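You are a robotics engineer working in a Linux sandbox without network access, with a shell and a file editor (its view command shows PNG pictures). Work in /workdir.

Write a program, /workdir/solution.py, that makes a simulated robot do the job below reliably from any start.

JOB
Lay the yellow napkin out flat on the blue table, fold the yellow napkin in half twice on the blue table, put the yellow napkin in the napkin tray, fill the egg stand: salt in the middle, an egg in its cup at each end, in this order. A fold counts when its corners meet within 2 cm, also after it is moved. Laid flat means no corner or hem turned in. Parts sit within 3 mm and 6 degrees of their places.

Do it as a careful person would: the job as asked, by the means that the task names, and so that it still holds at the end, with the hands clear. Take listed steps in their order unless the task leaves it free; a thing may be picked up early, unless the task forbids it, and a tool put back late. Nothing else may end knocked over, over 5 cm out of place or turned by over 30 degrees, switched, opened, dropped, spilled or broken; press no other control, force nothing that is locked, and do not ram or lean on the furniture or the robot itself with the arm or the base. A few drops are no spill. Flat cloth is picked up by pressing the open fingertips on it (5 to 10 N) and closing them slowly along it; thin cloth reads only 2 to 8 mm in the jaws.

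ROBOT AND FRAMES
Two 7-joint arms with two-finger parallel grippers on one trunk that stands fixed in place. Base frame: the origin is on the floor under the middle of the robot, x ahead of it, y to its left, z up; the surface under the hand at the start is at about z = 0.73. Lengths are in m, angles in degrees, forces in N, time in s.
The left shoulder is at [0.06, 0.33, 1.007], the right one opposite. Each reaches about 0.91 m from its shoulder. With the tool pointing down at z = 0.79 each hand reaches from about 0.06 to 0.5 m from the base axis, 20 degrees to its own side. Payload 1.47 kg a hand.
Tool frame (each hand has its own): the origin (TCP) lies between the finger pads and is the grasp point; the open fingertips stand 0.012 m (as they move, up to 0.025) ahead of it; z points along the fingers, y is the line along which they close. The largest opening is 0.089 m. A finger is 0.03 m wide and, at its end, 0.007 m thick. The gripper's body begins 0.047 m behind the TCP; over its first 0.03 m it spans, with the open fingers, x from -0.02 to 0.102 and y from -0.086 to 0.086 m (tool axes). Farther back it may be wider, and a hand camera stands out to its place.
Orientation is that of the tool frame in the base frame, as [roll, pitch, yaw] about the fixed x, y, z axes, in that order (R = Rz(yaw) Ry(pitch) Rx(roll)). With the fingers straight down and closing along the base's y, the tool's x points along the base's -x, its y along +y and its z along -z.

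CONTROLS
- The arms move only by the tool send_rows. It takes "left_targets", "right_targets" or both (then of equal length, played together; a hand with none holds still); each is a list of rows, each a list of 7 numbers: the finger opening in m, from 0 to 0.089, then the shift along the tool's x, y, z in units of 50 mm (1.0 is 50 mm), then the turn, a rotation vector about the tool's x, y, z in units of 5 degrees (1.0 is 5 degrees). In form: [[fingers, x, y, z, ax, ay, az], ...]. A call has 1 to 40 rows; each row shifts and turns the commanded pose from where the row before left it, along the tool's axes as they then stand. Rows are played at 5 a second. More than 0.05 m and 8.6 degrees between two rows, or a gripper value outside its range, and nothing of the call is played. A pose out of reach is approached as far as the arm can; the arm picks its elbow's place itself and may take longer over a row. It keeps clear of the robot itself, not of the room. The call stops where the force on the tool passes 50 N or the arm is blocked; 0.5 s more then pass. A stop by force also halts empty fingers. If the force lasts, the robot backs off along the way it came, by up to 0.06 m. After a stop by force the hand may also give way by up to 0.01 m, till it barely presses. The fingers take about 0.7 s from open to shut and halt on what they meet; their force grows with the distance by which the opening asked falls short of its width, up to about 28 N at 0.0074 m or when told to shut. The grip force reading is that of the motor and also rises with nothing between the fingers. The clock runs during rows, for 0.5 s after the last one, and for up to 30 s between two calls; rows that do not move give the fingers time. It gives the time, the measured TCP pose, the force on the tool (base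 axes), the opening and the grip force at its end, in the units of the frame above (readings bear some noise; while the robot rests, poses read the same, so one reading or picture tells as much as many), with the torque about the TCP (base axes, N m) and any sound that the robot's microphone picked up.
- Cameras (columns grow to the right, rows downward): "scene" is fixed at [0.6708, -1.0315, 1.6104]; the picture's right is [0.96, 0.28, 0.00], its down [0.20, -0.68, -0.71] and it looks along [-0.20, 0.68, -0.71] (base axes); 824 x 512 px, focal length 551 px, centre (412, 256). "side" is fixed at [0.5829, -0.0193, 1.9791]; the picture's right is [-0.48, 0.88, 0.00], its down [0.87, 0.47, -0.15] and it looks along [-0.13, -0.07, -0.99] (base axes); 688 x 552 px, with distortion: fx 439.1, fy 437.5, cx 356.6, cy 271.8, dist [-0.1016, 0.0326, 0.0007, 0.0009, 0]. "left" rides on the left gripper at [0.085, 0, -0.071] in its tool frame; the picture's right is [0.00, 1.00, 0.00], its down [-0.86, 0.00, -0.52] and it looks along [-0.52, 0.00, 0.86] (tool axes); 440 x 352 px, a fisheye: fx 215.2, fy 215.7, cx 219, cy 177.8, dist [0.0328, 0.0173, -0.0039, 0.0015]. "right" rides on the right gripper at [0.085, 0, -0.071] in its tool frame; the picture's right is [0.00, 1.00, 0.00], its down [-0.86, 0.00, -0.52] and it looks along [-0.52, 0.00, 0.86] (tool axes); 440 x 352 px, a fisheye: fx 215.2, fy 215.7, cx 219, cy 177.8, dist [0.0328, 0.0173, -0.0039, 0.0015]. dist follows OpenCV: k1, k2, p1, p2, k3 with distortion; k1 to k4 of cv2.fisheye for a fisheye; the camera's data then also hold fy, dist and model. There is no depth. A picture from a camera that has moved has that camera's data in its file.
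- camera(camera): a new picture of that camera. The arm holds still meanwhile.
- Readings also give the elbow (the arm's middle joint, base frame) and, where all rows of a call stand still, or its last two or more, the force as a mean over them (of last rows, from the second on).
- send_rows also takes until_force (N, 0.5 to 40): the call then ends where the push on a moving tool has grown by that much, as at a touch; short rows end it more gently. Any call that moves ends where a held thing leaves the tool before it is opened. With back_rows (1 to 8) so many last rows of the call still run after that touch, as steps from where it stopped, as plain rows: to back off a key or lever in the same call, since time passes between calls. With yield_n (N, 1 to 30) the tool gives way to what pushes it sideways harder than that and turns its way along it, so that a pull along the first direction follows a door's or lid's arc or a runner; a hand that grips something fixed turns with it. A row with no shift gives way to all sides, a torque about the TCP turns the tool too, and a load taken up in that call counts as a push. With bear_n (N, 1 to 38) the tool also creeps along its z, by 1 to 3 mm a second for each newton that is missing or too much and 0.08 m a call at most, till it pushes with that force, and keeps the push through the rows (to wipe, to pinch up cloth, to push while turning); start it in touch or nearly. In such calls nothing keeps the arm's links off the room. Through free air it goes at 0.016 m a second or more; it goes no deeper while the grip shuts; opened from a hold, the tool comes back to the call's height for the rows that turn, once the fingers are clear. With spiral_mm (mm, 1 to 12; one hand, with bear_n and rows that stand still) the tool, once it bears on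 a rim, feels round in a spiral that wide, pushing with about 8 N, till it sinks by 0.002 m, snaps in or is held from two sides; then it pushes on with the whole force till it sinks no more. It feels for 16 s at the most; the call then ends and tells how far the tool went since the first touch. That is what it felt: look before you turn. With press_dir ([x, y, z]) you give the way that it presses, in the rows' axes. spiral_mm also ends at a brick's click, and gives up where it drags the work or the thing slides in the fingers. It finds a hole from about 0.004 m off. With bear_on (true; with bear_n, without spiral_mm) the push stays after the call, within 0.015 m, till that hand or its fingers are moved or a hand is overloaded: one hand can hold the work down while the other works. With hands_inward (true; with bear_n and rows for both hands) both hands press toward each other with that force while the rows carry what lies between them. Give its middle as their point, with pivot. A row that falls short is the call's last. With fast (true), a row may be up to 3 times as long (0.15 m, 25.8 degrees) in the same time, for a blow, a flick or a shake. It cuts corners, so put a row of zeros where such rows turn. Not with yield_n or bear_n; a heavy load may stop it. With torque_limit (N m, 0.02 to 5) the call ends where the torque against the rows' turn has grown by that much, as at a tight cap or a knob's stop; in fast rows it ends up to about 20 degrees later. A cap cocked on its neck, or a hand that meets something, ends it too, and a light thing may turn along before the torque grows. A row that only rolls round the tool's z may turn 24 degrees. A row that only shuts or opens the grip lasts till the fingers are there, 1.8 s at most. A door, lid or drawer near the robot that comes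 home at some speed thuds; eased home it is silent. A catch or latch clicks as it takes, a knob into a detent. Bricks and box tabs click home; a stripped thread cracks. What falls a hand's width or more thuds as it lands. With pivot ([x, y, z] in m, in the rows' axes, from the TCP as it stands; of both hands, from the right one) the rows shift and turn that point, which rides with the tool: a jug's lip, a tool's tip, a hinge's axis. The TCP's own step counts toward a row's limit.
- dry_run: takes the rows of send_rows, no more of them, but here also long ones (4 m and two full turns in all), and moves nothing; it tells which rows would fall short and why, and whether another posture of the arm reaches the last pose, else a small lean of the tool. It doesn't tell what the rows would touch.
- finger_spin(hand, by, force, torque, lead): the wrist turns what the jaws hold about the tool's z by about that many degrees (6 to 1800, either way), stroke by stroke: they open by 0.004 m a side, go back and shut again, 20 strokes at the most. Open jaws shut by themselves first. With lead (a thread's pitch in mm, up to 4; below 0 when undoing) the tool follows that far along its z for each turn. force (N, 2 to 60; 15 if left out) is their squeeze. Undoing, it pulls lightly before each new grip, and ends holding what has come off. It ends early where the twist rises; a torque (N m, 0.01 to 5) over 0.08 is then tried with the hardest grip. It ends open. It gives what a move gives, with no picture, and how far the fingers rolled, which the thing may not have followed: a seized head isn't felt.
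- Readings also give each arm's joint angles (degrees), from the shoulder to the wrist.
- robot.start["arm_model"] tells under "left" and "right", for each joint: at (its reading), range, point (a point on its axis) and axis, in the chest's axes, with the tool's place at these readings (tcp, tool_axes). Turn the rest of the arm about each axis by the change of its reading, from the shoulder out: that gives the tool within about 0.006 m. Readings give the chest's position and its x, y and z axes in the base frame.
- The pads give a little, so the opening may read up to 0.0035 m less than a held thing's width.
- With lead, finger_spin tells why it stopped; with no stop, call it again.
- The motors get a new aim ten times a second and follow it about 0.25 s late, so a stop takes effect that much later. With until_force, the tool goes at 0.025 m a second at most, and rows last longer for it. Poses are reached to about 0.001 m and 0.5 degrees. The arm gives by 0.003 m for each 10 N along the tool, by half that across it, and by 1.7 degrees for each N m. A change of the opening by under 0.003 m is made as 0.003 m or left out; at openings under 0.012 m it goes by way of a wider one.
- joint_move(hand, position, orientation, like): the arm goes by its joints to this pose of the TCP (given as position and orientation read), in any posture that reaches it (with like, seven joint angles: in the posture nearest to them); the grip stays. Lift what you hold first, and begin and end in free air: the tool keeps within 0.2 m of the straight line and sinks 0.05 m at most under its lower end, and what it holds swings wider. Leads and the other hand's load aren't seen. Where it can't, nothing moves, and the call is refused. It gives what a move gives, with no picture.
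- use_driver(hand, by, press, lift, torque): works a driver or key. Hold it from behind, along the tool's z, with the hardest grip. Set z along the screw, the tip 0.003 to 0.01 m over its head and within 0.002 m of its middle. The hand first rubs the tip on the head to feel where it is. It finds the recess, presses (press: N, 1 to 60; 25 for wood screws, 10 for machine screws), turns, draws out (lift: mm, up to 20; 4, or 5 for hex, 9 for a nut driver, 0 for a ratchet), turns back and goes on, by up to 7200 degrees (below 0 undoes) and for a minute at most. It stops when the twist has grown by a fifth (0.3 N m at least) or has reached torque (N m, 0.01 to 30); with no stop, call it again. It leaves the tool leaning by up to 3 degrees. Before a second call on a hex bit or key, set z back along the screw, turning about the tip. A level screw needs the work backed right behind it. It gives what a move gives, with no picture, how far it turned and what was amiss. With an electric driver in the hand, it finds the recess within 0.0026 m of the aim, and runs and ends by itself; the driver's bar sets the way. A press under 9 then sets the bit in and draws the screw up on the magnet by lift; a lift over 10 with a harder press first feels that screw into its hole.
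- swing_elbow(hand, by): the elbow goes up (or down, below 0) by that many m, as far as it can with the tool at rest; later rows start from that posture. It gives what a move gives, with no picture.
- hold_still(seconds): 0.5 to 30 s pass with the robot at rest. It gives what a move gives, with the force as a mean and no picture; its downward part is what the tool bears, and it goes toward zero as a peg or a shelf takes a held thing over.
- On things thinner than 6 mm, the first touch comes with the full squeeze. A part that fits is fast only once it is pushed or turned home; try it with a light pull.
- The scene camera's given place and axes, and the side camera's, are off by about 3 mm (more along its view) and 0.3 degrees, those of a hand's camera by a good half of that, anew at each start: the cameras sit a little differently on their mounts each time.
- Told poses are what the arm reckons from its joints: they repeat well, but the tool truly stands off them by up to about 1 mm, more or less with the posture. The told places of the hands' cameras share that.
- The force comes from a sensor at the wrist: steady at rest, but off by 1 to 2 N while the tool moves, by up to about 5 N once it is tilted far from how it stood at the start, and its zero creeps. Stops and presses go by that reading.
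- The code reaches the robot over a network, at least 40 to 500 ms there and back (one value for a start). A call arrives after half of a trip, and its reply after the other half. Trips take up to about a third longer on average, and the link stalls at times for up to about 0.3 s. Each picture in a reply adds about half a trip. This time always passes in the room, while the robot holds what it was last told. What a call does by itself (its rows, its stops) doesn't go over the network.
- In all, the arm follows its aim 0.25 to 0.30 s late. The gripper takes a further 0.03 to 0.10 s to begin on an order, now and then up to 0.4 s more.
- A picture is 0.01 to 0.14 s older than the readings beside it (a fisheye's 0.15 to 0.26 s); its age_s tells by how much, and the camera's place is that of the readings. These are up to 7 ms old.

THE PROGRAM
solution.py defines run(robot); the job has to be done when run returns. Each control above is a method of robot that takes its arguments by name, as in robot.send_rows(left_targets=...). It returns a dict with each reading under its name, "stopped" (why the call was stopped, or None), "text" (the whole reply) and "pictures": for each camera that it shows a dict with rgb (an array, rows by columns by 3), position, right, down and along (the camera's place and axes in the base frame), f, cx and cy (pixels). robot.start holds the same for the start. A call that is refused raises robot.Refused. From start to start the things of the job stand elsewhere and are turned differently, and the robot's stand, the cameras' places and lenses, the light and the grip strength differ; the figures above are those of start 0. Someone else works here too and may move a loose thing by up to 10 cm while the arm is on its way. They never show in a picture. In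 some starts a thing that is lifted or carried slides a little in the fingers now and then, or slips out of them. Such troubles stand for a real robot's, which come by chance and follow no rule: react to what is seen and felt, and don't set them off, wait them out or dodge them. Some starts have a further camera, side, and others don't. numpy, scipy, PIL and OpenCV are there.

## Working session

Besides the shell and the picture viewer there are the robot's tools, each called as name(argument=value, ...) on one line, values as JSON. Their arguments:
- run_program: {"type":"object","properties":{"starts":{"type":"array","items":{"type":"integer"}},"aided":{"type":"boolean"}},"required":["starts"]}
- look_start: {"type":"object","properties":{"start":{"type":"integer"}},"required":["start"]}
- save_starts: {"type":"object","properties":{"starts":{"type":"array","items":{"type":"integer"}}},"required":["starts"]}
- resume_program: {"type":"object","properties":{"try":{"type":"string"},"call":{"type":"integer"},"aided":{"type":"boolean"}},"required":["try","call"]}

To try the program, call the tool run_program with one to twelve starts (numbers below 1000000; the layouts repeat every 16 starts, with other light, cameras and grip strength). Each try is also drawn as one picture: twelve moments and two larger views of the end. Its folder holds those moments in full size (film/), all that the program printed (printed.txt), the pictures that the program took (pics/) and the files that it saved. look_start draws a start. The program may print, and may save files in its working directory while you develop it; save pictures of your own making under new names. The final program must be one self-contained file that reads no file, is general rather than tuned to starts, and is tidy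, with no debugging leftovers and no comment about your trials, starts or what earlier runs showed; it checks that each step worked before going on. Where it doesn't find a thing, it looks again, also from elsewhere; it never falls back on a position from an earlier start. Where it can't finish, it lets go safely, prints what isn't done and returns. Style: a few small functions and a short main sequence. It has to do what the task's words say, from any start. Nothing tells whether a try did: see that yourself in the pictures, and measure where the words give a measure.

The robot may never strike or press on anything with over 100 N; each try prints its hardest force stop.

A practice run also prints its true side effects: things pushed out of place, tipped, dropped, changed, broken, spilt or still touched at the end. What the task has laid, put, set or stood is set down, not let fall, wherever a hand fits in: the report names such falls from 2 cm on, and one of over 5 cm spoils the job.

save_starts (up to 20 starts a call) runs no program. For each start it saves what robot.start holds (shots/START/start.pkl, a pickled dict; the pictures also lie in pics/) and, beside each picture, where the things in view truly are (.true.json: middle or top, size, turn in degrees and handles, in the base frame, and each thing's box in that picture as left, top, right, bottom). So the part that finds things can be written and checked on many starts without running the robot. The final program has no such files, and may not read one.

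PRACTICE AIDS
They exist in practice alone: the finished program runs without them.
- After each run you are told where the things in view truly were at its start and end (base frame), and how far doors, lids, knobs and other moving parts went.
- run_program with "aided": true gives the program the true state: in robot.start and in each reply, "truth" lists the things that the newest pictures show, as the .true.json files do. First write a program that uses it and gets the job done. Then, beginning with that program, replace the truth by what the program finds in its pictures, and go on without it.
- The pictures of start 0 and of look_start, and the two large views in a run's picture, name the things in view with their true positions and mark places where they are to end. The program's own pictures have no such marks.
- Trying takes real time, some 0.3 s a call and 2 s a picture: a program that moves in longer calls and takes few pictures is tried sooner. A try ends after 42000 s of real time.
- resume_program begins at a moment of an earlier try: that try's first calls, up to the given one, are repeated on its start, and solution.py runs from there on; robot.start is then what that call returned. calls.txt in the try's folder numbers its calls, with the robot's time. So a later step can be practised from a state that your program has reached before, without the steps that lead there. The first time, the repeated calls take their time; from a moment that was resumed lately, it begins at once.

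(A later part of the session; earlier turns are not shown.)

```bash
cd /workdir && cat src/e_place.py
```

```text
# ---------------------------------------------------------------- the table and what stands on it

SMALL = ['stand', 'holder', 'egg', 'egg', 'cup', 'cup', 'salt']
CLEAR = 0.865                                             # TCP height that passes over everything


def eye(xy, height, yaw):
    """The pose from which a hand's camera sees a place clear of its own fingers."""
    return at(xy + heading(yaw) * (0.085 - 0.27 * height), TABLE + height - 0.071), down(yaw), OPEN


class Table:
    """The table's front and left edges, and the rigid things on it."""

    def __init__(self, arms):
        arms.settle({h: (np.array([0.33, 0.27 * SIDE[h], 1.08]), down(0), OPEN) for h in HANDS})
        self.front, self.left = table_edges(arms.picture('left'))
        self.things = []
        self.survey(arms, {'left': SMALL, 'right': ['tray']})

    def spot(self, from_front, from_left):
        return np.array([self.front + from_front, self.left - from_left])

    def all(self, kind):
        return [t for t in self.things if t.kind == kind]

    def one(self, kind):
        return self.all(kind)[0]

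    def on_top(self, xy):
        return (xy[..., 0] > self.front - 0.005) & (xy[..., 0] < self.front + 0.55) & (np.abs(self.left - 0.51 - xy[..., 1]) < 0.5)

    def survey(self, arms, wanted):
        """Finds the kinds wanted of each hand's camera, from further places if need be."""
        middles = {'left': self.spot(0.18, 0.23), 'right': self.spot(0.23, 0.76)}
        for shift, yaw in (((0, 0), 0), ((0.02, 0), 90), ((-0.04, 0.08), 45), ((0.04, 0.14), 135)):
            arms.travel({h: eye(middles[h] + np.multiply(shift, (1, -SIDE[h])), 0.4, yaw * SIDE[h]) for h in wanted})
            for hand, kinds in wanted.items():
                view = Overhead(arms.picture(hand), middles[hand], 0.34)
                self.things = [t for t in self.things if t.kind not in kinds]
                self.things += find(view, kinds, self.on_top(view.xy), self.things)
            wanted = {h: kinds for h, kinds in wanted.items() if any(len(self.all(k)) < kinds.count(k) for k in kinds)}
            if not wanted:
                return
        raise Failed('not everything was found on the table')

    def room(self, xy, skip=None):
        """Free table around these places."""
        return np.min([t.gap(xy) for t in self.things if t is not skip], 0)

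    def leeway(self, points, skip=()):
        """How near these points in space come to the things, or to the cabinet at the table's left end."""
        beside = lambda t: np.abs(t.gap(points[:, :2]) + 0.003) - 0.003 if t.kind == 'tray' else t.gap(points[:, :2])
        gaps = [np.maximum(beside(t), points[:, 2] - t.top()) for t in self.things if t not in skip]
        return np.min([*gaps, np.maximum(self.left - points[:, 1], points[:, 2] - 0.9)])

    def floor(self, xy, margin, skip=()):
        """The height of what lies under these places, or within the margin of them."""
        return np.max([np.where(t.gap(xy) < margin, t.top(), TABLE) for t in self.things if t not in skip], 0)


class Patch:
    """A square of table for the napkin, with its own axes: away from the robot, and to the left."""

    def __init__(self, centre, yaw):
        self.centre, self.yaw = np.asarray(centre), yaw
        self.away, self.left = heading(yaw), heading(yaw + 90)
        self.corners = box(centre, (CLOTH, CLOTH), yaw)

    def point(self, away, left):
        return self.centre + away * self.away + left * self.left


def choose_patch(table):
    """The best place for the open napkin between the things that have to stay."""
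    centres = table.spot(0, 0) + np.mgrid[0.175:0.28:0.01, -0.58:-0.36:0.005].reshape(2, -1).T
    fixed = np.concatenate([resample(box(t.xy, BLOCKS[t.kind], t.yaw), 40) for t in table.things if t.kind in BLOCKS])
    loose = np.array([t.xy for t in table.things if t.kind not in BLOCKS])
    choices = []
    for yaw in range(-16, 17, 4):
        outside = lambda points: np.abs((points - centres[:, None]) @ np.c_[heading(yaw), heading(yaw + 90)]).max(-1) - CLOTH / 2
        depth = box((0, 0), (CLOTH, CLOTH), yaw)[:, 0].max()
        room, edge = outside(fixed).min(1), centres[:, 0] - depth - table.front
        merit = (np.minimum(room, 0.02) + 0.2 * np.minimum(room, 0.05) + np.minimum(edge, 0.02) - 0.0002 * abs(yaw)
                 - 0.002 * (outside(loose) < 0.06).sum(1) - 0.15 * np.maximum(0, centres[:, 0] + depth - 0.68))
        choices.append((merit.max(), Patch(centres[merit.argmax()], yaw)))
    return best(choices)[1]


# ---------------------------------------------------------------- moving cups, eggs and salt

DEPTH = {'cup': 0.009, 'egg': 0.018, 'salt': 0.017}       # of a thing's waist ahead of the TCP
SQUEEZE = 0.006
RIMS = {'salt': (TABLE + 0.02, 0.0165), 'cup': (TABLE + 0.02, 0.019), 'egg': (TABLE + 0.0575, 0.025)}     # of what takes each
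PROBES = np.array([(0, 0, 0), (1.6, 0, 0), (-1.6, 0, 0), (0, 1.4, 0), (0, -1.4, 0), (3.2, 0, 0), (-3.2, 0, 0)]) / 1000


def rise(arms):
    return {'left': (at(arms.position('left'), max(CLEAR, arms.position('left')[2])),)}


def look_down(arms, xy, yaw=180):
    """A picture from the left camera, right above this place."""
    p = at(xy + 0.085 * heading(yaw), CLEAR)
    arms.travel(rise(arms), {'left': (p, reaching('left', p, yaw), 0.02)}, {})
    return arms.picture('left')


def find_rim(arms, table, kind, index, yaw=180):
    """The middle of the hole or cup in the stand that is to take this kind; looks for the stand anew if it is not there."""
    for attempt in range(3):
        stand = table.one('stand')
        hole = holes(stand)[index]
        merit, centre = fit_circle(look_down(arms, hole, yaw), hole, *RIMS[kind])
        log('rim', kind, index, merit, (centre - hole) * 1000)
        if merit > 0.68:
            stand.xy += centre - hole
            return centre
        table.survey(arms, {'left': SMALL})
    raise Failed(f'the place for the {kind} in the egg stand is not to be seen')


def calibrate(arms, table):
    """Finds how the left camera sits on its mount: its error turns with the hand, the stand does not."""
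    first, second = (find_rim(arms, table, 'salt', 0, yaw) for yaw in (90, 270))
    if np.linalg.norm(second - first) < 0.014:
        arms.lens_offset['left'] += down(90).T @ at(second - first, 0) / 2
    log('lens', arms.lens_offset['left'] * 1000)


def locate(arms, table, thing):
    """Fits a thing closely from right above it, following it if it has moved; False if it is not seen."""
    others, loose = [t for t in table.things if t is not thing], [t for t in table.things if t.kind in RADIUS]
    for attempt in range(4):
        aim, pic = thing.xy, look_down(arms, thing.xy)
        view = Overhead(pic, aim, 0.2, thing.waist()[2])
        guesses = [thing] + find(view, [thing.kind], table.on_top(view.xy) & (np.linalg.norm(view.xy - aim, axis=-1) < 0.15), others)
        merit, found = best(fit_from_above(pic, guess, table.floor(guess.xy, 0, loose)) for guess in guesses)
        note_things(arms, view, [found], merit)
        vars(thing).update(vars(found))
        if np.linalg.norm(thing.xy - aim) < 0.009:
            return merit > 0.5
    return False


def still_there(arms, thing):
    view = Overhead(arms.picture('left'), thing.xy, 0.09, thing.waist()[2])
    contrast, seen = refine(view, likeness(view, thing.kind), thing)
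    log('still', contrast, (seen.xy - thing.xy) * 1000)
    return contrast > 0.15 and np.linalg.norm(seen.xy - thing.xy) < 0.008


def grasp_pose(thing, yaw, lean=0):
    """The left hand's pose for a thing, leaning over its top by so much if it lies."""
    axes = reaching('left', thing.waist() + UP * 0.02, yaw) @ turn((0, 1, 0), -lean)
    return thing.waist() + axes @ (0.006 * (lean > 0 and thing.kind == 'egg'), 0, -DEPTH[thing.kind]), axes


def grasp_yaw(table, thing, skip=None):
    """The yaw at which the left hand has the most room at a thing."""
    beneath = [t for t in table.things if t is skip or t.gap(thing.xy) < 0]

    def merit(yaw):
        p, axes = grasp_pose(thing, yaw)
        return min(0.02, table.leeway(hand_points(p, axes, 2 * RADIUS[thing.kind] + 0.022), beneath)) - 0.05 * abs(axes[2, 1]) - 2e-5 * abs(yaw - 135)
    return max([yaw for yaw in thing.yaw % 180 + np.array([0, 180]) if yaw < 325] if thing.lying else range(30, 271, 15), key=merit)


class Hold:
    """A thing in the left hand, and the hand's pose in that thing's own axes."""

    def __init__(self, arms, thing):
        hand = arms.axes('left')
        offset = hand.T @ (arms.position('left') - thing.waist()) * (1, 0, 1)
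        self.arms, self.thing, self.axes = arms, thing, thing.axes().T @ hand
        self.offset, self.body = self.axes @ offset, (thing.body() - thing.waist()) @ hand - offset

    def pose(self, goal):
        return goal.waist() + goal.axes() @ self.offset, goal.axes() @ self.axes

    def firm(self):
        return abs(self.arms.width('left') - 2 * RADIUS[self.thing.kind]) < SQUEEZE - 0.0017


def release(arms, thing):
    """Lets a thing slide out of the fingers before they open wide and rise."""
    arms.move({'left': (None, None, arms.width('left') + 0.003), 'rows': 2}, {'rows': 4},
              {'left': (None, None, 2 * RADIUS[thing.kind] + 0.015)}, {'rows': 2},
              {'left': (arms.position('left') + UP * 0.03,), 'step': 0.015}, rise(arms))


def hover(arms, thing, p, axes):
    arms.move({'left': (at(p, CLEAR), axes)},
              {'left': (at(p, max(0.82, thing.top() + 0.035)), None, 2 * RADIUS[thing.kind] + 0.022)}, {'rows': 2})


def grasp(arms, thing, p, axes):
    """Comes down round a thing and takes it; None if the fingers meet something on the way or do not hold it."""
    arms.move({'left': (p, axes)}, {'rows': 1}, step=0.005, until_force=6)
    if arms.position('left')[2] < p[2] + (0.02 if thing.lying else 0.005):
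        arms.move({'left': (None, None, 2 * RADIUS[thing.kind] - SQUEEZE)})
        hold = Hold(arms, thing)
        log('picked', thing.kind, arms.width('left'), arms.state['left_grasp_force'], arms.position('left') - p)
        if hold.firm():
            return hold
    release(arms, thing)


def pick(arms, table, thing, lean=0):
    """Looks closely and takes a thing; None if that fails."""
    for attempt in range(3):
        if not locate(arms, table, thing):
            return None
        yaw = (thing.yaw + 180) % 360 if lean and thing.lying else grasp_yaw(table, thing)
        pose = grasp_pose(thing, yaw, lean * thing.lying)
        hover(arms, thing, *pose)
        if still_there(arms, thing):
            thing.yaw = thing.yaw if thing.lying else yaw
            return grasp(arms, thing, *pose)


def carry(arms, table, hold, goal):
    """Takes what is held to just above the goal, no higher than the things on the way demand."""
    start, end = (pack('left', *pose, arms.grip['left']) for pose in ((arms.position('left'), arms.axes('left')), hold.pose(goal)))
    poses = [unpack(v) for v in np.linspace(start, end, 6 + int(np.linalg.norm((end - start)[:3]) / 0.02))]
    bodies = [np.r_[p + hold.body @ axes.T, hand_points(p, axes, opening)] for p, axes, opening in poses]
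    lifts = [(table.floor(body[:, :2], 0.012, [hold.thing]) + 0.017 - body[:, 2]).max() for body in bodies]
    lifts = ndimage.maximum_filter1d(np.maximum(lifts, 0.008), 3)
    arms.move(*({'left': (p + UP * lift, axes)} for (p, axes, _), lift in zip(poses, lifts)), step=0.025)


def lower(arms, hold, goal, shift):
    """Lowers what is held till it touches; gives how high above the goal that was."""
    p, axes = hold.pose(goal)
    p = p + axes @ shift
    arms.move({'left': (at(p, arms.position('left')[2] + 0.003 * shift.any()), axes)}, {'rows': 1})
    arms.move({'left': (p - UP * 0.012,)}, step=0.0025, until_force=3)
    log('lower', goal.kind, shift * 1000, (arms.position('left') - p) * 1000, arms.width('left'))
    return arms.position('left')[2] - p[2]


def put(arms, table, hold, goal):
    """Sets down what is held. If it does not go into its hole, after some feeling about, it is set aside instead."""
    snug = goal.foot > TABLE and goal.kind != 'egg'
    slack, high = 0.005 if snug else 0.018, np.inf
    carry(arms, table, hold, goal)
    for shift in PROBES if snug else PROBES[:1]:
        if hold.firm() and high > slack:
            high = lower(arms, hold, goal, shift)
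    held = hold.firm()
    if held and goal.foot > TABLE and not -0.006 < high < slack:
        put(arms, table, hold, spare_place(table, hold.thing))
        return False
    if held:
        vars(hold.thing).update(vars(goal))
    release(arms, goal)
    return held


def free_spot(table, merit):
    """The place on the table that the left hand reaches with the most merit."""
    grid = np.mgrid[table.front + 0.04:0.68:0.01, table.left - 0.55:table.left - 0.06:0.01].reshape(2, -1).T
    return grid[np.argmax(merit(grid) + in_reach('left', np.c_[grid, np.full(len(grid), 0.78)], down(0)))]


def spare_place(table, thing, patch=None):
    """Somewhere to leave a thing as it is: a standing egg in its holder, the rest on free table outside the patch."""
    if thing.kind == 'egg' and not thing.lying:
        hole = max(holes(table.one('holder')), key=lambda xy: min(t.gap(xy) for t in table.all('egg') if t is not thing))
        place = Thing('egg', hole, foot=SEATS['holder', 'egg'])
    else:
        def merit(xy):
            room = np.minimum(table.room(xy, thing), gap(patch.corners, xy) - 0.03 if patch else 1)
            return np.minimum(room, 0.06) - 0.01 * np.linalg.norm(xy - thing.xy, axis=1)
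        place = Thing(thing.kind, free_spot(table, merit), thing.yaw, lying=thing.lying)
    if not place.lying:
        place.yaw = grasp_yaw(table, place, thing)
    return place


def clear_patch(arms, table, patch):
    """Sets aside what stands in the napkin's way."""
    for attempt in range(10):
        thing = next((t for t in table.things if t.kind in RADIUS and t.foot == TABLE and gap(patch.corners, t.xy) < 0.06), None)
        if thing is None:
            return
        hold = pick(arms, table, thing)
        if hold:
            put(arms, table, hold, spare_place(table, thing, patch))
        table.survey(arms, {'left': SMALL})
    raise Failed('the table is not clear for the napkin')


def bench(table, thing):
    """A place with room for the hand to lean both ways over a thing that lies with its top away from the robot."""
    def merit(xy):
        room = np.min([table.room(xy + (x, y), thing) for x in np.linspace(-0.1, 0.1, 5) for y in (-0.04, 0, 0.04)], 0)
        reached = in_reach('left', np.c_[xy + (0.01, 0), np.full(len(xy), 0.77)], down(180) @ turn((0, 1, 0), -30))
        room = np.minimum(room, xy[:, 0] - table.front - 0.04)
        return np.minimum(room, 0.04) - 0.02 * np.linalg.norm(xy - thing.xy, axis=1) + reached * (xy[:, 1] < table.left - 0.11)
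    return free_spot(table, merit)


def take_upright(arms, table, thing):
    """Takes a thing so that it can be set upright. One that lies is laid on free table and taken with a leaning hand."""
    hold = pick(arms, table, thing)
    if hold and thing.lying:
        hold = put(arms, table, hold, Thing(thing.kind, bench(table, thing), lying=True)) and pick(arms, table, thing, lean=30)
        if hold and thing.kind != 'egg':
            hold = put(arms, table, hold, Thing(thing.kind, thing.xy)) and pick(arms, table, thing)
    return hold


def sits(arms, kind, rim):
    """Whether a thing of this kind shows at this place in the stand, and whether it sits squarely there."""
    pic, z = look_down(arms, rim), SEATS['stand', kind] + WIDEST[kind]
    view = Overhead(pic, rim, 0.04, z)
    merit, centre = fit_circle(pic, rim, z, RADIUS[kind])
    there = view.sample(likeness(view, kind), rim + 0.7 * RADIUS[kind] * CIRCLE).mean() > 0.35
    log('sits', kind, there, merit, (centre - rim) * 1000, seated(arms))
    return there, there and merit > 0.8 and np.linalg.norm(centre - rim) < 0.003


def lift_out(arms, table, egg):
    """Takes a leaning egg from its cup, with the fingertips above the rim, and leaves it on free table."""
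    p, axes = grasp_pose(egg, egg.yaw)
    hover(arms, egg, p, axes)
    hold = grasp(arms, egg, p + UP * 0.0075, axes)
    if not hold:
        raise Failed('an egg leans in its cup')
    put(arms, table, hold, Thing('egg', bench(table, egg), egg.yaw))


def seat(arms, table, kind, index):
    """Brings a thing of this kind to its place in the stand and looks at whether it sits there."""
    rim, stand = find_rim(arms, table, kind, index), table.one('stand')
    choose = max if index == 2 else min
    thing = choose(table.all(kind), key=lambda t: np.linalg.norm(t.xy - holes(stand)[1]))
    hold = take_upright(arms, table, thing)
    if not hold:
        return False
    put(arms, table, hold, Thing(kind, rim, stand.yaw % 180 - 90 * thing.lying, SEATS['stand', kind]))
    there, square = sits(arms, kind, rim)
    if there:
        vars(thing).update(vars(Thing(kind, rim, stand.yaw % 180 + 90, SEATS['stand', kind])))
    if there and not square and kind == 'egg':
        lift_out(arms, table, thing)
    return square


def fill_stand(arms, table):
    arms.travel({'right': aside('right', (0, table.left - 0.4))})
    table.survey(arms, {'left': SMALL})
    for kind, index in (('salt', 0), ('cup', 1), ('cup', 2), ('egg', 1), ('egg', 2)):
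        for attempt in range(5):
            done = seat(arms, table, kind, index)
            log('SEAT', kind, index, done, seated(arms))
            if done:
                break
            table.survey(arms, {'left': ['stand'] + [kind] * SMALL.count(kind)})
        else:
            raise Failed(f'the {kind} is not in its place in the egg stand')
```

```bash
cd /workdir && for s in 112 117; do echo "=== $s"; grep -v "changed by as much" runs/054_start$s/log.txt | grep -v -E "seen |^ *[0-9.]+ quad|forces|opened" | cut -c1-260 | tail -48; done
```

```text
=== 112
 529.8 TRUTH shut apart 328 own=[[0.561, -0.112, 0.735], [0.243, -0.124, 0.759], [0.263, -0.118, 0.749], [0.57, -0.116, 0.732]] top=0.76 open=0.49
 529.8 shut [0.1, 0.0, -0.1] [0.2, 0.3, 0.1]
 535.5 view 22 0.473 [0.169, 0.311, 0.162, 0.312] [1.0, 1.0, 7.0, 2.0] own=[[0.561, -0.112, 0.735], [0.243, -0.112, 0.72], [0.262, -0.11, 0.713], [0.57, -0.116, 0.732]] top=0.745 open=0.48
 535.5 joints [29, -18, 4, 120, 1, 78, 124] [7, -13, 8, 112, 2, 81, 104]
 535.5 over [0.0311, 0.0315]
 535.5 FOLD out 0.045 {'left': 48, 'right': 55} [0.2495, -0.196] span 0.086
 535.5 TRUTH before apart 327 own=[[0.561, -0.112, 0.735], [0.243, -0.112, 0.72], [0.262, -0.11, 0.713], [0.57, -0.116, 0.732]] top=0.745 open=0.48
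 539.4 unmoved 0.931
 546.3 under [-0.4, -0.4, 0.0] [0.2, 0.2, 0.1]
 548.3 SHORT {'left': [-0.005, -0.01, 0.002], 'right': [-0.006, 0.006, -0.02]} ["right hand out of reach, approached as far as the arm can: row 5 (row 5: the arm would meet the robot's body; short by 0.004 m and 0.0 degrees)"]
 548.3 TRUTH shut apart 327 own=[[0.561, -0.112, 0.735], [0.244, -0.124, 0.759], [0.263, -0.118, 0.749], [0.57, -0.116, 0.732]] top=0.76 open=0.49
 548.3 shut [0.2, -0.3, -0.1] [0.3, 0.1, 0.0]
 550.2 SHORT {'left': [-0.031, -0.031, -0.089], 'right': [-0.031, 0.043, -0.115]} ["right hand out of reach, approached as far as the arm can: row 1 (row 1: the arm would meet the robot's body; short by 0.02 m and 0.0 degrees)"]
 553.1 view 23 0.474 [0.169, 0.312, 0.16, 0.311] [1.0, 1.0, 6.0, 1.0] own=[[0.561, -0.112, 0.735], [0.244, -0.111, 0.721], [0.263, -0.107, 0.714], [0.571, -0.116, 0.732]] top=0.745 open=0.48
 553.1 joints [21, -18, 11, 120, 3, 78, 122] [12, -13, 3, 112, 1, 81, 105]
 553.1 QUARTER 0.144 [0.1695, 0.3117, 0.16, 0.3111] [0.0006, 0.0006, 0.0058, 0.0014]
 553.1 TRUTH end apart 327 own=[[0.561, -0.112, 0.735], [0.244, -0.111, 0.721], [0.263, -0.107, 0.714], [0.571, -0.116, 0.732]] top=0.745 open=0.48
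 565.9 rim salt 0 0.820 [-1.3512, -0.5204]
 574.3 still 0.542 [1.1787, 2.7077]
 579.3 picked salt 0.031 15.800 [-0.0009, -0.0001, 0.0003]
 588.2 lower salt [0.0, 0.0, 0.0] [0.6933, -0.4242, 0.2016] 0.031
 594.9 sits salt True 0.938 [0.7413, -0.1765] shaker[1,-1]z0.741t0
 594.9 SEAT salt 0 True shaker[1,-1]z0.741t0
 598.3 rim cup 1 0.742 [0.0246, 0.0404]
 605.0 still 0.686 [-2.8175, 1.3233]
 609.9 picked cup 0.051 22.100 [0.0004, 0.0002, 0.0012]
 617.2 lower cup [0.0, 0.0, 0.0] [0.5793, 0.6608, 0.3008] 0.051
 623.7 sits cup True 0.908 [0.5914, 0.5689] cup[1,-64]z0.741t0 shaker[1,-1]z0.741t0
 623.7 SEAT cup 1 True cup[1,-64]z0.741t0 shaker[1,-1]z0.741t0
 626.6 rim cup 2 0.773 [0.2152, -0.1753]
 633.2 still 0.616 [-2.1337, 1.8766]
 638.1 picked cup 0.050 16.600 [0.0007, -0.0004, 0.0008]
 645.5 lower cup [0.0, 0.0, 0.0] [-0.0945, 0.4175, 0.0996] 0.050
 652.1 sits cup True 0.890 [0.4145, 0.0715] cup[0,64]z0.741t0 cup[1,-64]z0.741t0 shaker[1,-1]z0.741t0
 652.1 SEAT cup 2 True cup[0,64]z0.741t0 cup[1,-64]z0.741t0 shaker[1,-1]z0.741t0
 655.0 rim egg 1 0.906 [0.3815, 0.6352]
 661.9 still 0.841 [-1.2197, 1.0977]
 666.6 picked egg 0.041 12.300 [0.0007, 0.0002, 0.0002]
 675.5 lower egg [0.0, 0.0, 0.0] [-0.1744, -0.0438, 4.1022] 0.040
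 682.6 sits egg True 0.927 [0.0454, -0.0134] cup[0,64]z0.741t0 cup[1,-64]z0.741t0 egg[1,-64]z0.765t0 shaker[1,-1]z0.741t0
 682.6 SEAT egg 1 True cup[0,64]z0.741t0 cup[1,-64]z0.741t0 egg[1,-64]z0.765t0 shaker[1,-1]z0.741t0
 685.5 rim egg 2 0.886 [-0.1154, -0.3306]
 692.4 still 0.820 [-0.6741, 0.8011]
 697.6 picked egg 0.041 15.900 [-0.0008, -0.0005, 0.0009]
 707.7 lower egg [0.0, 0.0, 0.0] [-0.0755, 0.3211, 3.1016] 0.041
 714.5 sits egg True 0.924 [0.0681, 0.8305] cup[0,64]z0.741t0 egg[1,65]z0.765t0 cup[1,-64]z0.741t0 egg[1,-64]z0.765t0 shaker[1,-1]z0.741t0
 714.5 SEAT egg 2 True cup[0,64]z0.741t0 egg[1,65]z0.765t0 cup[1,-64]z0.741t0 egg[1,-64]z0.765t0 shaker[1,-1]z0.741t0
 714.5 TRUTH end apart 327 own=[[0.561, -0.112, 0.735], [0.244, -0.111, 0.721], [0.263, -0.107, 0.714], [0.571, -0.116, 0.732]] top=0.745 open=0.48
=== 117
 308.4 unmoved 0.961
 316.3 under [0.2, 0.1, 1.4] [0.2, -0.6, -1.2]
 320.3 TRUTH shut apart 314 own=[[0.263, 0.043, 0.769], [0.566, 0.046, 0.732], [0.575, 0.046, 0.738], [0.271, 0.041, 0.768]] top=0.769 open=0.47
 320.3 shut [-0.5, -6.9, 1.9] [0.2, 6.8, -0.9]
 321.6 lift [-0.4, -7.3, 1.7] [0.7, 6.8, -1.0]
 325.5 TRUTH hung apart 340 own=[[0.254, 0.042, 1.076], [0.227, 0.021, 0.75], [0.248, 0.021, 0.737], [0.261, 0.041, 1.068]] top=1.076 open=0.07
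 325.5 hung [0.2, -5.2, 1.7] [0.4, 5.3, -1.1]
 327.6 STOP stopped in row 7 (left hand): the arm was blocked (forearm on something outside)
 327.6 corners None None expected [[0.3015, 0.0435], [0.3015, -0.101]]
 327.6 TRUTH look apart 326 own=[[0.255, 0.041, 0.944], [0.214, -0.012, 0.625], [0.277, 0.02, 0.731], [0.261, 0.04, 0.937]] top=0.944 open=0.13
 328.9 STOP stopped in row 3 (left hand): the arm was blocked (forearm on something outside)
 328.9 tips [[0.2377, 0.0005, 0.9132], [0.2378, -0.0741, 0.909]] [0.002, 0.0024]
 333.9 TRUTH released apart 216 own=[[0.15, -0.201, 0.04], [0.316, -0.068, 0.004], [0.244, -0.058, 0.084], [0.208, -0.098, 0.076]] top=0.086 open=0.26
 346.6 TRUTH end apart 216 own=[[0.15, -0.201, 0.04], [0.316, -0.068, 0.004], [0.244, -0.058, 0.084], [0.208, -0.098, 0.076]] top=0.086 open=0.26
 357.4 rim salt 0 0.857 [-1.0505, -0.9695]
 363.2 still 0.617 [-0.7762, -0.2234]
 367.2 picked salt 0.031 21.400 [-0.0001, -0.0003, -0.0002]
 374.1 lower salt [0.0, 0.0, 0.0] [0.4151, -0.0572, 0.5005] 0.031
 382.1 sits salt True 0.961 [0.3868, -0.2534] shaker[0,-1]z0.741t0
 382.1 SEAT salt 0 True shaker[0,-1]z0.741t0
 384.3 rim cup 1 0.797 [0.0405, 0.3303]
 390.1 still 0.690 [-3.3962, 1.8986]
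 394.6 picked cup 0.050 21.800 [0.0011, 0.0001, -0.0001]
 401.7 lower cup [0.0, 0.0, 0.0] [0.4564, 0.2985, 0.1972] 0.050
 407.9 sits cup True 0.922 [0.3179, 0.1282] cup[1,-64]z0.741t0 shaker[0,-1]z0.741t0
 407.9 SEAT cup 1 True cup[1,-64]z0.741t0 shaker[0,-1]z0.741t0
 410.3 rim cup 2 0.849 [0.1802, -0.5171]
 417.0 still 0.751 [0.1813, 2.932]
 421.3 picked cup 0.051 27.500 [-0.0001, 0.0, 0.0004]
 428.7 lower cup [0.0, 0.0, 0.0] [-0.1611, 0.0157, 0.5] 0.051
 434.9 sits cup True 0.919 [-0.24, 0.1899] cup[0,64]z0.741t0 cup[1,-64]z0.741t0 shaker[0,-1]z0.741t0
 434.9 SEAT cup 2 True cup[0,64]z0.741t0 cup[1,-64]z0.741t0 shaker[0,-1]z0.741t0
 437.3 rim egg 1 0.919 [0.3407, 0.2803]
 442.4 still 0.902 [-0.8535, -0.0035]
 447.3 picked egg 0.042 16.400 [-0.0002, -0.0, -0.0006]
 456.7 lower egg [0.0, 0.0, 0.0] [0.501, -0.2692, -0.1] 0.042
 467.9 still 0.736 [-0.3247, -0.0898]
 473.0 picked egg 0.042 16.500 [-0.0001, 0.0004, -0.0005]
 481.6 lower egg [0.0, 0.0, 0.0] [0.2503, -0.0097, 9.0812] 0.042
 488.2 sits egg True 0.933 [-0.365, -1.0117] cup[0,64]z0.741t0 cup[1,-64]z0.741t0 egg[0,-66]z0.765t0 shaker[0,-1]z0.741t0
 488.2 SEAT egg 1 True cup[0,64]z0.741t0 cup[1,-64]z0.741t0 egg[0,-66]z0.765t0 shaker[0,-1]z0.741t0
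 490.6 rim egg 2 0.915 [-0.7149, -0.4978]
 497.2 still 0.916 [-1.1682, 1.6688]
 501.9 picked egg 0.041 16.300 [0.0004, 0.0002, 0.0005]
 511.5 lower egg [0.0, 0.0, 0.0] [-0.4221, 0.122, 3.6017] 0.041
 517.8 sits egg True 0.933 [-0.2247, 0.8171] cup[0,64]z0.741t0 egg[0,64]z0.765t0 cup[1,-64]z0.741t0 egg[0,-66]z0.765t0 shaker[0,-1]z0.741t0
 517.8 SEAT egg 2 True cup[0,64]z0.741t0 egg[0,64]z0.765t0 cup[1,-64]z0.741t0 egg[0,-66]z0.765t0 shaker[0,-1]z0.741t0
 517.8 TRUTH end apart 216 own=[[0.15, -0.201, 0.04], [0.316, -0.068, 0.004], [0.244, -0.058, 0.084], [0.208, -0.098, 0.076]] top=0.086 open=0.26
```

```bash
cd /workdir && grep -h -E "STOP|SHORT|BLOCKED|WOUND" -H runs/054_start*/log.txt | grep -v "changed by as much" | sed 's/runs.054_start//; s/.log.txt//' | cut -c1-250 | awk '!(($1 ~ /^112/) && ($2+0 > 500))'
```

```text
112: 124.1 WOUND right [108.0, 43.0, -119.0, 109.0, 36.0, 94.0, 74.0] [16.0, 0.0, 0.0, 110.0, 0.0, 70.0, 106.0] [0.0001, 0.0008, -0.0008]
112: 127.4 UNWOUND right [16.0, -13.0, 0.0, 112.0, 0.0, 81.0, 105.0]
112: 257.8 WOUND left [-102.0, 22.0, 144.0, 119.0, -13.0, 80.0, 136.0] [35.0, 0.0, 0.0, 110.0, 0.0, 70.0, 125.0] [0.0007, -0.0004, 0.0008]
112: 261.6 UNWOUND left [33.0, -18.0, 1.0, 120.0, 0.0, 78.0, 124.0]
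112: 294.6 WOUND right [133.0, 23.0, -129.0, 111.0, 17.0, 84.0, 90.0] [16.0, 0.0, 0.0, 110.0, 0.0, 70.0, 106.0] [0.0002, 0.0003, 0.0003]
112: 298.3 UNWOUND right [15.0, -13.0, 1.0, 112.0, 0.0, 81.0, 105.0]
112: 490.8 SHORT {'left': [-0.005, -0.009, 0.002], 'right': [-0.006, 0.006, -0.02]} ["right hand out of reach, approached as far as the arm can: row 5 (row 5: the arm would meet the robot's body; short by 0.004 m and 0.0 degrees)"]
112: 492.1 SHORT {'left': [-0.031, -0.03, -0.089], 'right': [-0.031, 0.039, -0.11]} ["right hand out of reach, approached as far as the arm can: row 1 (row 1: the arm would meet the robot's body; short by 0.014 m and 0.0 degrees)"]
114:  74.7 WOUND left [94.0, 81.0, -135.0, 121.0, 54.0, 121.0, 48.0] [18.0, 0.0, 0.0, 110.0, 0.0, 70.0, 108.0] [-0.0001, -0.0, -0.0001]
114:  78.5 UNWOUND left [16.0, -28.0, 1.0, 128.0, 1.0, 80.0, 107.0]
114: 160.9 WOUND right [152.0, -8.0, -120.0, 94.0, -7.0, 83.0, 123.0] [28.0, 0.0, 0.0, 110.0, 0.0, 70.0, 118.0] [0.0004, 0.0014, -0.0002]
114: 164.4 UNWOUND right [32.0, 4.0, -4.0, 94.0, 0.0, 82.0, 118.0]
114: 415.0 WOUND right [121.0, -16.0, -123.0, 86.0, -14.0, 85.0, 88.0] [-11.0, 0.0, 0.0, 110.0, 0.0, 70.0, 79.0] [-0.0, 0.0, -0.0004]
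114: 418.5 UNWOUND right [-9.0, 10.0, -2.0, 87.0, 0.0, 84.0, 79.0]
115: 151.3 WOUND right [117.0, 12.0, -109.0, 102.0, 11.0, 82.0, 96.0] [15.0, 0.0, 0.0, 110.0, 0.0, 70.0, 105.0] [0.0003, -0.0001, 0.0001]
115: 154.4 UNWOUND right [16.0, -3.0, -1.0, 102.0, 0.0, 81.0, 105.0]
115: 229.9 STOP stopped in row 19 (left hand): the arm was blocked (forearm on something outside)
115: 231.3 STOP stopped in row 2 (left hand): the arm was blocked (forearm on something outside)
115: 233.8 WOUND left [157.0, -40.0, -85.0, 91.0, 141.0, -92.0, -19.0] [34.0, 0.0, 0.0, 110.0, 0.0, 70.0, 124.0] [0.0005, 0.0005, -0.0008]
115: 238.6 UNWOUND left [32.0, -19.0, 1.0, 121.0, 0.0, 78.0, 123.0]
115: 247.5 STOP stopped in row 13 (right hand): the force on the tool passed its limit at 50 N (the readings are from after the stop)
115: 321.4 STOP stopped in row 26 (left hand): the arm was blocked
115: 322.5 STOP stopped in row 2 (left hand): the arm was blocked
115: 323.6 STOP stopped in row 3 (left hand): the arm was blocked
115: 527.2 WOUND right [86.0, 56.0, -114.0, 98.0, 51.0, 105.0, 65.0] [15.0, 0.0, 0.0, 110.0, 0.0, 70.0, 105.0] [0.0007, -0.0006, -0.0014]
115: 530.4 UNWOUND right [28.0, -3.0, -13.0, 102.0, -1.0, 81.0, 106.0]
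115: 590.4 WOUND right [112.0, -35.0, -107.0, 74.0, -33.0, 94.0, 89.0] [-21.0, 0.0, 0.0, 110.0, 0.0, 70.0, 69.0] [0.0008, 0.001, 0.0005]
115: 594.0 UNWOUND right [-20.0, 18.0, -1.0, 75.0, 0.0, 87.0, 69.0]
116:  64.6 WOUND right [163.0, -29.0, -125.0, 71.0, -24.0, 91.0, 124.0] [20.0, 0.0, 0.0, 110.0, 0.0, 70.0, 110.0] [0.0001, 0.0002, -0.0007]
116:  68.1 UNWOUND right [23.0, 20.0, -4.0, 72.0, 1.0, 87.0, 109.0]
116: 127.3 STOP stopped in row 10 (left hand): the held thing left the tool
116: 174.7 SHORT {'left': [0.0, 0.0, -0.001], 'right': [-0.018, -0.012, -0.002]} ['right hand out of reach, approached as far as the arm can: row 2 (row 2: the arm is stretched; short by 0.022 m and 0.0 degrees)']
116: 174.7 WOUND right [19.0, 52.0, 15.0, 21.0, -13.0, 108.0, 114.0] [22.0, 0.0, 0.0, 110.0, 0.0, 70.0, 112.0] [-0.0176, -0.0122, -0.002]
116: 174.7 WOUND right [19.0, 52.0, 15.0, 21.0, -13.0, 108.0, 114.0] [22.0, 0.0, 0.0, 110.0, 0.0, 70.0, 112.0] [-0.0176, -0.0122, -0.002]
116: 182.0 BLOCKED [array([-2.49957987e-04, -8.94033570e-05,  2.08000000e-02]), array([0.00053871, 0.000452  , 0.0256916 ])]
116: 188.7 SHORT {'left': [0.0, -0.0, -0.0], 'right': [-0.018, -0.012, -0.0]} ['right hand out of reach, approached as far as the arm can: row 2 (row 2: the arm is stretched; short by 0.021 m and 0.0 degrees)']
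116: 188.7 WOUND right [19.0, 50.0, 9.0, 25.0, -7.0, 106.0, 113.0] [22.0, 0.0, 0.0, 110.0, 0.0, 70.0, 112.0] [-0.0179, -0.0118, -0.0004]
116: 188.7 WOUND right [19.0, 50.0, 9.0, 25.0, -7.0, 106.0, 113.0] [22.0, 0.0, 0.0, 110.0, 0.0, 70.0, 112.0] [-0.0179, -0.0118, -0.0004]
116: 233.2 SHORT {'left': [-0.306, -0.236, -0.203], 'right': [-0.021, 0.072, -0.191]} ['left hand out of reach, approached as far as the arm can: row 3 (row 3: the arm would meet the other arm; short by 0.014 m and 1.0 degrees)']
116: 264.1 WOUND left [104.0, 73.0, -131.0, 120.0, 51.0, 114.0, 60.0] [23.0, 0.0, 0.0, 110.0, 0.0, 70.0, 113.0] [0.001, -0.0005, 0.0007]
116: 268.9 UNWOUND left [22.0, -26.0, 1.0, 126.0, 0.0, 79.0, 112.0]
117: 327.6 STOP stopped in row 7 (left hand): the arm was blocked (forearm on something outside)
117: 328.9 STOP stopped in row 3 (left hand): the arm was blocked (forearm on something outside)
118: 102.2 WOUND right [162.0, -26.0, -125.0, 75.0, -21.0, 90.0, 124.0] [21.0, 0.0, 0.0, 110.0, 0.0, 70.0, 111.0] [0.0, 0.0001, 0.0003]
118: 105.8 UNWOUND right [25.0, 18.0, -5.0, 76.0, 2.0, 86.0, 110.0]
118: 105.8 WOUND left [107.0, 70.0, -131.0, 121.0, 49.0, 111.0, 60.0] [22.0, 0.0, 0.0, 110.0, 0.0, 70.0, 112.0] [-0.0002, -0.0004, -0.0003]
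118: 110.0 UNWOUND left [21.0, -26.0, 1.0, 126.0, 0.0, 80.0, 112.0]
118: 223.0 WOUND right [-118.0, -27.0, 122.0, 75.0, 23.0, 90.0, 98.0] [21.0, 0.0, 0.0, 110.0, 0.0, 70.0, 111.0] [0.0006, -0.0001, 0.0004]
118: 226.8 UNWOUND right [24.0, 18.0, -4.0, 76.0, 1.0, 86.0, 110.0]
118: 324.7 STOP stopped in row 5 (left hand): the arm was blocked
118: 328.0 WOUND left [-48.0, 16.0, 84.0, 98.0, 164.0, -81.0, -51.0] [22.0, 0.0, 0.0, 110.0, 0.0, 70.0, 112.0] [0.001, 0.0015, 0.0002]
118: 333.1 UNWOUND left [20.0, -26.0, 2.0, 127.0, 1.0, 79.0, 111.0]
118: 571.1 WOUND right [152.0, -15.0, -115.0, 89.0, -14.0, 84.0, 127.0] [27.0, 0.0, 0.0, 110.0, 0.0, 70.0, 117.0] [0.0004, -0.0004, -0.0001]
118: 574.6 UNWOUND right [28.0, 7.0, -1.0, 90.0, 0.0, 83.0, 117.0]
120:   1.8 WOUND left [-42.0, -52.0, 32.0, 131.0, 25.0, 96.0, 162.0] [13.0, 0.0, 0.0, 110.0, 0.0, 70.0, -167.0] [-0.0004, 0.0004, -0.0005]
120:   8.8 UNWOUND left [46.0, -44.0, -22.0, 132.0, -15.0, 90.0, -150.0]
120: 304.8 WOUND left [125.0, 49.0, -136.0, 127.0, 31.0, 92.0, 69.0] [11.0, 0.0, 0.0, 110.0, 0.0, 70.0, 101.0] [-0.0006, -0.0013, -0.0009]
120: 308.6 UNWOUND left [10.0, -30.0, 1.0, 129.0, 0.0, 81.0, 101.0]
120: 443.5 WOUND right [127.0, -10.0, -87.0, 98.0, -10.0, 82.0, 132.0] [34.0, 0.0, 0.0, 110.0, 0.0, 70.0, 124.0] [-0.0007, -0.0004, 0.0003]
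120: 446.2 UNWOUND right [54.0, 0.0, -21.0, 98.0, 0.0, 81.0, 124.0]
121:  44.1 WOUND left [92.0, 81.0, -136.0, 122.0, 54.0, 121.0, 46.0] [16.0, 0.0, 0.0, 110.0, 0.0, 70.0, 106.0] [0.0001, -0.0007, -0.0016]
121:  48.4 UNWOUND left [14.0, -29.0, 1.0, 128.0, 0.0, 80.0, 105.0]
121: 357.7 STOP stopped in row 10 (left hand): the arm was blocked
121: 405.5 STOP stopped in row 3 (left hand): the held thing left the tool
122:  17.1 WOUND right [144.0, -10.0, -125.0, 92.0, -8.0, 83.0, 109.0] [14.0, 0.0, 0.0, 110.0, 0.0, 70.0, 104.0] [0.0004, -0.0, 0.0003]
122:  20.5 UNWOUND right [19.0, 6.0, -6.0, 92.0, 0.0, 83.0, 103.0]
122:  20.5 WOUND left [119.0, 61.0, -125.0, 116.0, 48.0, 104.0, 79.0] [34.0, 0.0, 0.0, 110.0, 0.0, 70.0, 124.0] [-0.0007, -0.0009, -0.0005]
122:  23.9 UNWOUND left [32.0, -19.0, 2.0, 120.0, 1.0, 78.0, 123.0]
122: 173.3 WOUND right [-129.0, -7.0, 140.0, 92.0, 5.0, 83.0, 100.0] [14.0, 0.0, 0.0, 110.0, 0.0, 70.0, 104.0] [-0.0001, 0.0002, 0.0011]
122: 177.2 UNWOUND right [14.0, 6.0, -1.0, 92.0, 0.0, 82.0, 103.0]
122: 439.3 WOUND right [140.0, -12.0, -119.0, 91.0, -10.0, 84.0, 112.0] [14.0, 0.0, 0.0, 110.0, 0.0, 70.0, 104.0] [0.001, 0.0011, 0.0003]
122: 442.7 UNWOUND right [18.0, 6.0, -5.0, 92.0, 1.0, 83.0, 103.0]
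124:  68.6 WOUND right [175.0, -54.0, -95.0, 51.0, -58.0, 108.0, 129.0] [29.0, 0.0, 0.0, 110.0, 0.0, 70.0, 119.0] [0.0017, -0.0134, -0.002]
124:  72.5 UNWOUND right [30.0, 35.0, -2.0, 50.0, 1.0, 95.0, 119.0]
126:  58.2 WOUND right [166.0, -27.0, -120.0, 76.0, -23.0, 90.0, 133.0] [29.0, 0.0, 0.0, 110.0, 0.0, 70.0, 119.0] [0.0003, -0.0001, 0.0003]
126:  61.8 UNWOUND right [29.0, 17.0, -0.0, 77.0, 0.0, 86.0, 119.0]
126:  61.8 WOUND left [99.0, 71.0, -133.0, 124.0, 47.0, 110.0, 49.0] [11.0, 0.0, 0.0, 110.0, 0.0, 70.0, 101.0] [-0.0007, 0.0, -0.001]
126:  67.5 UNWOUND left [9.0, -30.0, 1.0, 130.0, 0.0, 80.0, 100.0]
126: 120.2 WOUND right [-101.0, -52.0, 83.0, 73.0, 55.0, 106.0, 89.0] [29.0, 0.0, 0.0, 110.0, 0.0, 70.0, 119.0] [0.0, 0.0004, 0.0005]
126: 123.7 UNWOUND right [29.0, 17.0, 0.0, 77.0, -0.0, 86.0, 119.0]
126: 412.2 SHORT {'left': [0.001, -0.0, 0.0], 'right': [-0.0, 0.004, -0.036]} ['right hand out of reach, approached as far as the arm can: row 3 (row 3: joint 1 at its end (1 is at the shoulder); short by 0.037 m and 3.0 degrees)']
126: 412.2 WOUND right [175.0, -59.0, -92.0, 51.0, -64.0, 107.0, 136.0] [26.0, 0.0, 0.0, 110.0, 0.0, 70.0, 116.0] [-0.0004, 0.0044, -0.0359]
126: 416.4 UNWOUND right [27.0, 41.0, -1.0, 40.0, 1.0, 99.0, 116.0]
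127:  76.9 WOUND right [155.0, -16.0, -126.0, 85.0, -13.0, 85.0, 120.0] [21.0, 0.0, 0.0, 110.0, 0.0, 70.0, 111.0] [-0.0001, -0.0, 0.0004]
127:  80.5 UNWOUND right [23.0, 11.0, -3.0, 86.0, 0.0, 84.0, 110.0]
127: 419.1 WOUND right [159.0, -25.0, -123.0, 76.0, -21.0, 89.0, 124.0] [20.0, 0.0, 0.0, 110.0, 0.0, 70.0, 110.0] [0.0006, 0.0008, 0.0007]
127: 422.7 UNWOUND right [23.0, 16.0, -4.0, 78.0, 1.0, 86.0, 110.0]
```

```bash
cd /workdir && for s in 112 114 115 116 117 118 120 121 122 124 126 127; do echo "=== $s"; grep -E "joints|FOLD out|PATCH" runs/054_start$s/log.txt | cut -c1-120 | grep -B1 -E "FOLD out|PATCH" | grep -v "^--" | head -9; done
```

```text
=== 112
  12.7 PATCH [0.457, -0.19] 0 front 0.272 tray [0.4272, -0.5352] 5.762
 412.6 joints [-2, -21, 31, 119, 11, 79, 115] [2, -13, 12, 112, 3, 81, 103]
 415.7 FOLD out 0.040 lane [0.2685, -0.19] 0 span 0.281
 478.2 joints [-2, -20, 30, 119, 11, 79, 114] [11, -12, 4, 111, 1, 81, 105]
 478.2 FOLD out 0.045 {'left': 48, 'right': 55} [0.2505, -0.1966] span 0.085
 495.2 joints [-15, -24, 40, 119, 16, 80, 110] [10, -13, 6, 112, 1, 81, 105]
 495.2 FOLD out 0.045 {'left': 48, 'right': 55} [0.2505, -0.197] span 0.086
 516.9 joints [33, -18, 1, 120, 0, 78, 124] [12, -13, 3, 112, 1, 81, 105]
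 516.9 FOLD out 0.045 {'left': 48, 'right': 55} [0.2505, -0.196] span 0.086
=== 114
  12.7 PATCH [0.501, -0.072] 0 front 0.316 tray [0.6018, -0.3894] -0.840
 250.4 joints [41, -29, -18, 128, -9, 81, 117] [-9, 5, 39, 94, -3, 83, 120]
 254.3 FOLD out 0.040 lane [0.3165, -0.072] 0 span 0.297
 317.7 joints [19, -27, -1, 128, -1, 80, 108] [15, 4, 13, 94, -1, 82, 118]
 317.7 FOLD out 0.045 {'left': 48, 'right': 55} [0.2965, -0.08] span 0.080
=== 115
  13.1 PATCH [0.507, -0.182] 0 front 0.322 tray [0.6041, -0.5186] 85.341
 154.4 joints [86, -27, -42, 120, -18, 81, 140] [16, -3, -1, 102, 0, 81, 105]
 157.4 FOLD out 0.040 lane [0.3215, -0.182] 0 span 0.296
 219.2 joints [76, -24, -35, 120, -13, 80, 136] [29, -3, -14, 102, 0, 81, 106]
 219.2 FOLD out 0.045 {'left': 48, 'right': 55} [0.3055, -0.188] span 0.086
 238.6 joints [32, -19, 1, 121, 0, 78, 123] [24, -3, -9, 102, 0, 81, 105]
 238.6 FOLD out 0.045 {'left': 48, 'right': 55} [0.3055, -0.1888] span 0.084
 252.6 joints [33, -19, 1, 121, 0, 78, 124] [20, -3, -5, 102, 0, 81, 105]
 252.6 FOLD out 0.045 {'left': 48, 'right': 55} [0.3055, -0.1891] span 0.084
=== 116
  10.9 PATCH [0.599, -0.105] 0 front 0.414 tray [0.7147, -0.4254] 14.534
 297.4 joints [23, -26, 0, 127, 0, 79, 113] [16, 20, 5, 72, -2, 87, 111]
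 299.7 FOLD out 0.040 lane [0.4215, -0.105] 0 span 0.282
 353.7 joints [9, -26, 11, 126, 5, 80, 108] [28, 21, -11, 71, 4, 88, 108]
 353.7 FOLD out 0.045 {'left': 48, 'right': 55} [0.4015, -0.111] span 0.088
=== 117
  10.5 PATCH [0.497, -0.045] -12 front 0.272 tray [0.4559, -0.3655] 62.707
 247.1 joints [31, -31, -14, 129, -7, 81, 110] [34, 5, -4, 92, 0, 82, 120]
 249.5 FOLD out 0.040 lane [0.2715, -0.025] 0 span 0.292
 305.4 joints [17, -29, -3, 129, -2, 81, 105] [51, 6, -22, 92, 2, 83, 119]
 305.4 FOLD out 0.045 {'left': 48, 'right': 55} [0.2515, -0.0362] span 0.086
=== 118
  13.2 PATCH [0.585, -0.099] -8 front 0.370 tray [0.564, -0.4069] 77.103
 262.2 joints [48, -28, -20, 127, -10, 80, 121] [5, 19, 20, 76, -7, 87, 115]
 265.7 FOLD out 0.040 lane [0.3715, -0.084] 4 span 0.300
 435.2 joints [9, -27, 10, 127, 5, 80, 107] [18, 18, 3, 75, -1, 87, 112]
 438.5 FOLD out 0.040 lane [0.3725, -0.084] 4 span 0.293
 503.5 joints [-1, -27, 18, 126, 8, 80, 104] [28, 18, -9, 75, 3, 87, 109]
 503.5 FOLD out 0.045 {'left': 48, 'right': 55} [0.3535, -0.089] span 0.082
=== 120
  18.5 PATCH [0.459, -0.034] 0 front 0.274 tray [0.5626, -0.3648] 0.556
 172.0 joints [56, -37, -32, 129, -19, 84, 121] [24, 0, 10, 98, 0, 81, 124]
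 174.7 FOLD out 0.040 lane [0.2665, -0.034] 0 span 0.294
 233.6 joints [37, -32, -20, 129, -10, 81, 112] [36, 0, -2, 98, 0, 82, 124]
 233.6 FOLD out 0.045 {'left': 48, 'right': 55} [0.2495, -0.043] span 0.080
 393.8 joints [28, -30, -12, 129, -6, 81, 108] [102, 1, -69, 98, 1, 82, 123]
 396.3 FOLD out 0.040 lane [0.2705, -0.034] 0 span 0.289
 459.0 joints [8, -30, 2, 129, 1, 80, 100] [49, 0, -16, 98, 1, 82, 123]
 459.0 FOLD out 0.045 {'left': 48, 'right': 55} [0.2495, -0.0411] span 0.088
=== 121
  12.4 PATCH [0.505, -0.059] 0 front 0.320 tray [0.5736, -0.3697] 0.627
 221.1 joints [15, -28, 0, 128, 0, 80, 106] [11, 6, 19, 91, -2, 83, 120]
 224.3 FOLD out 0.040 lane [0.3195, -0.059] 4 span 0.293
 286.4 joints [-3, -30, 14, 128, 7, 81, 98] [28, 6, 1, 91, 0, 83, 118]
 286.4 FOLD out 0.045 {'left': 48, 'right': 55} [0.2995, -0.0635] span 0.087
 509.4 joints [1, -29, 11, 128, 6, 80, 100] [47, 6, -20, 91, 2, 83, 117]
 512.8 FOLD out 0.040 lane [0.3195, -0.059] 4 span 0.290
=== 122
  12.9 PATCH [0.553, -0.182] 0 front 0.368 tray [0.6336, -0.5081] 85.376
 458.8 joints [-16, -26, 40, 120, 17, 80, 108] [20, 6, -7, 92, 1, 82, 103]
 461.9 FOLD out 0.040 lane [0.3735, -0.182] 0 span 0.292
 525.6 joints [-30, -31, 49, 119, 23, 84, 102] [44, 7, -32, 92, 3, 82, 101]
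 525.6 FOLD out 0.045 {'left': 48, 'right': 55} [0.3535, -0.1828] span 0.088
=== 124
  12.6 PATCH [0.601, 0.0] 0 front 0.416 tray [0.6788, -0.3331] 70.493
 194.0 joints [6, -31, -1, 130, 0, 81, 96] [29, 34, 0, 50, 0, 95, 119]
 196.7 FOLD out 0.040 lane [0.4195, 0.005] 4 span 0.293
 254.4 joints [-10, -31, 12, 130, 6, 81, 89] [35, 34, -12, 52, 6, 94, 116]
 254.4 FOLD out 0.045 {'left': 48, 'right': 55} [0.3995, -0.009] span 0.086
=== 126
  14.4 PATCH [0.549, -0.03] 0 front 0.364 tray [0.6502, -0.3938] 24.129
 276.5 joints [20, -30, -7, 129, -4, 81, 105] [25, 17, 5, 77, -1, 86, 120]
 280.2 FOLD out 0.040 lane [0.3685, -0.03] 0 span 0.285
 344.6 joints [4, -30, 5, 129, 3, 81, 98] [35, 17, -8, 76, 3, 86, 118]
 344.6 FOLD out 0.045 {'left': 48, 'right': 55} [0.3485, -0.0415] span 0.079
=== 127
  12.9 PATCH [0.555, -0.114] 0 front 0.370 tray [0.6543, -0.476] 56.007
 282.2 joints [76, -34, -39, 124, -20, 84, 135] [3, 11, 20, 86, -4, 84, 113]
 285.5 FOLD out 0.040 lane [0.3695, -0.099] 0 span 0.283
 352.5 joints [69, -31, -34, 125, -17, 82, 131] [18, 10, 3, 86, 0, 84, 111]
 352.5 FOLD out 0.045 {'left': 48, 'right': 55} [0.3515, -0.1225] span 0.087
```

```bash
cd /workdir && ls runs/054_start117 | head -80 | tr '\n' ' '; echo; sed -n 1,6p runs/054_start117/calls.txt | cut -c1-300; echo ...; awk '$0 ~ /3[012][0-9]\.[0-9]/' runs/054_start117/calls.txt | tail -40 | cut -c1-200
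```

```text
calls.txt film film.png log.txt nap_03.png nap_04.png nap_05.png nap_06.png nap_07.png nap_08.png nap_09.png nap_10.png nap_13.png nap_14.png nap_15.png peek_16_lift.png pics printed.txt shot_11_afterleft.png shot_12_afterright.png shot_17_afterleft.png shot_18_afterright.png solution.py thing_01.png thing_02.png thing_19.png thing_20.png thing_21.png thing_22.png thing_23.png thing_24.png 
1 1.4 s send_rows
2 1.5 s camera
3 3.0 s send_rows
4 3.0 s camera
5 3.8 s camera
6 6.8 s send_rows
...
182 301.9 s send_rows
183 303.5 s send_rows
184 303.6 s camera
185 305.4 s send_rows
186 305.5 s camera
187 305.8 s camera
188 305.9 s dry_run
189 306.0 s camera
190 308.4 s send_rows
191 308.4 s camera
192 310.7 s send_rows
193 316.3 s send_rows
194 320.3 s send_rows
195 320.4 s camera
196 321.6 s send_rows
197 321.7 s camera
198 321.8 s camera
199 325.5 s send_rows
200 325.5 s camera
201 327.6 s send_rows
202 327.6 s camera
203 327.7 s camera
204 327.9 s camera
205 328.9 s send_rows
```

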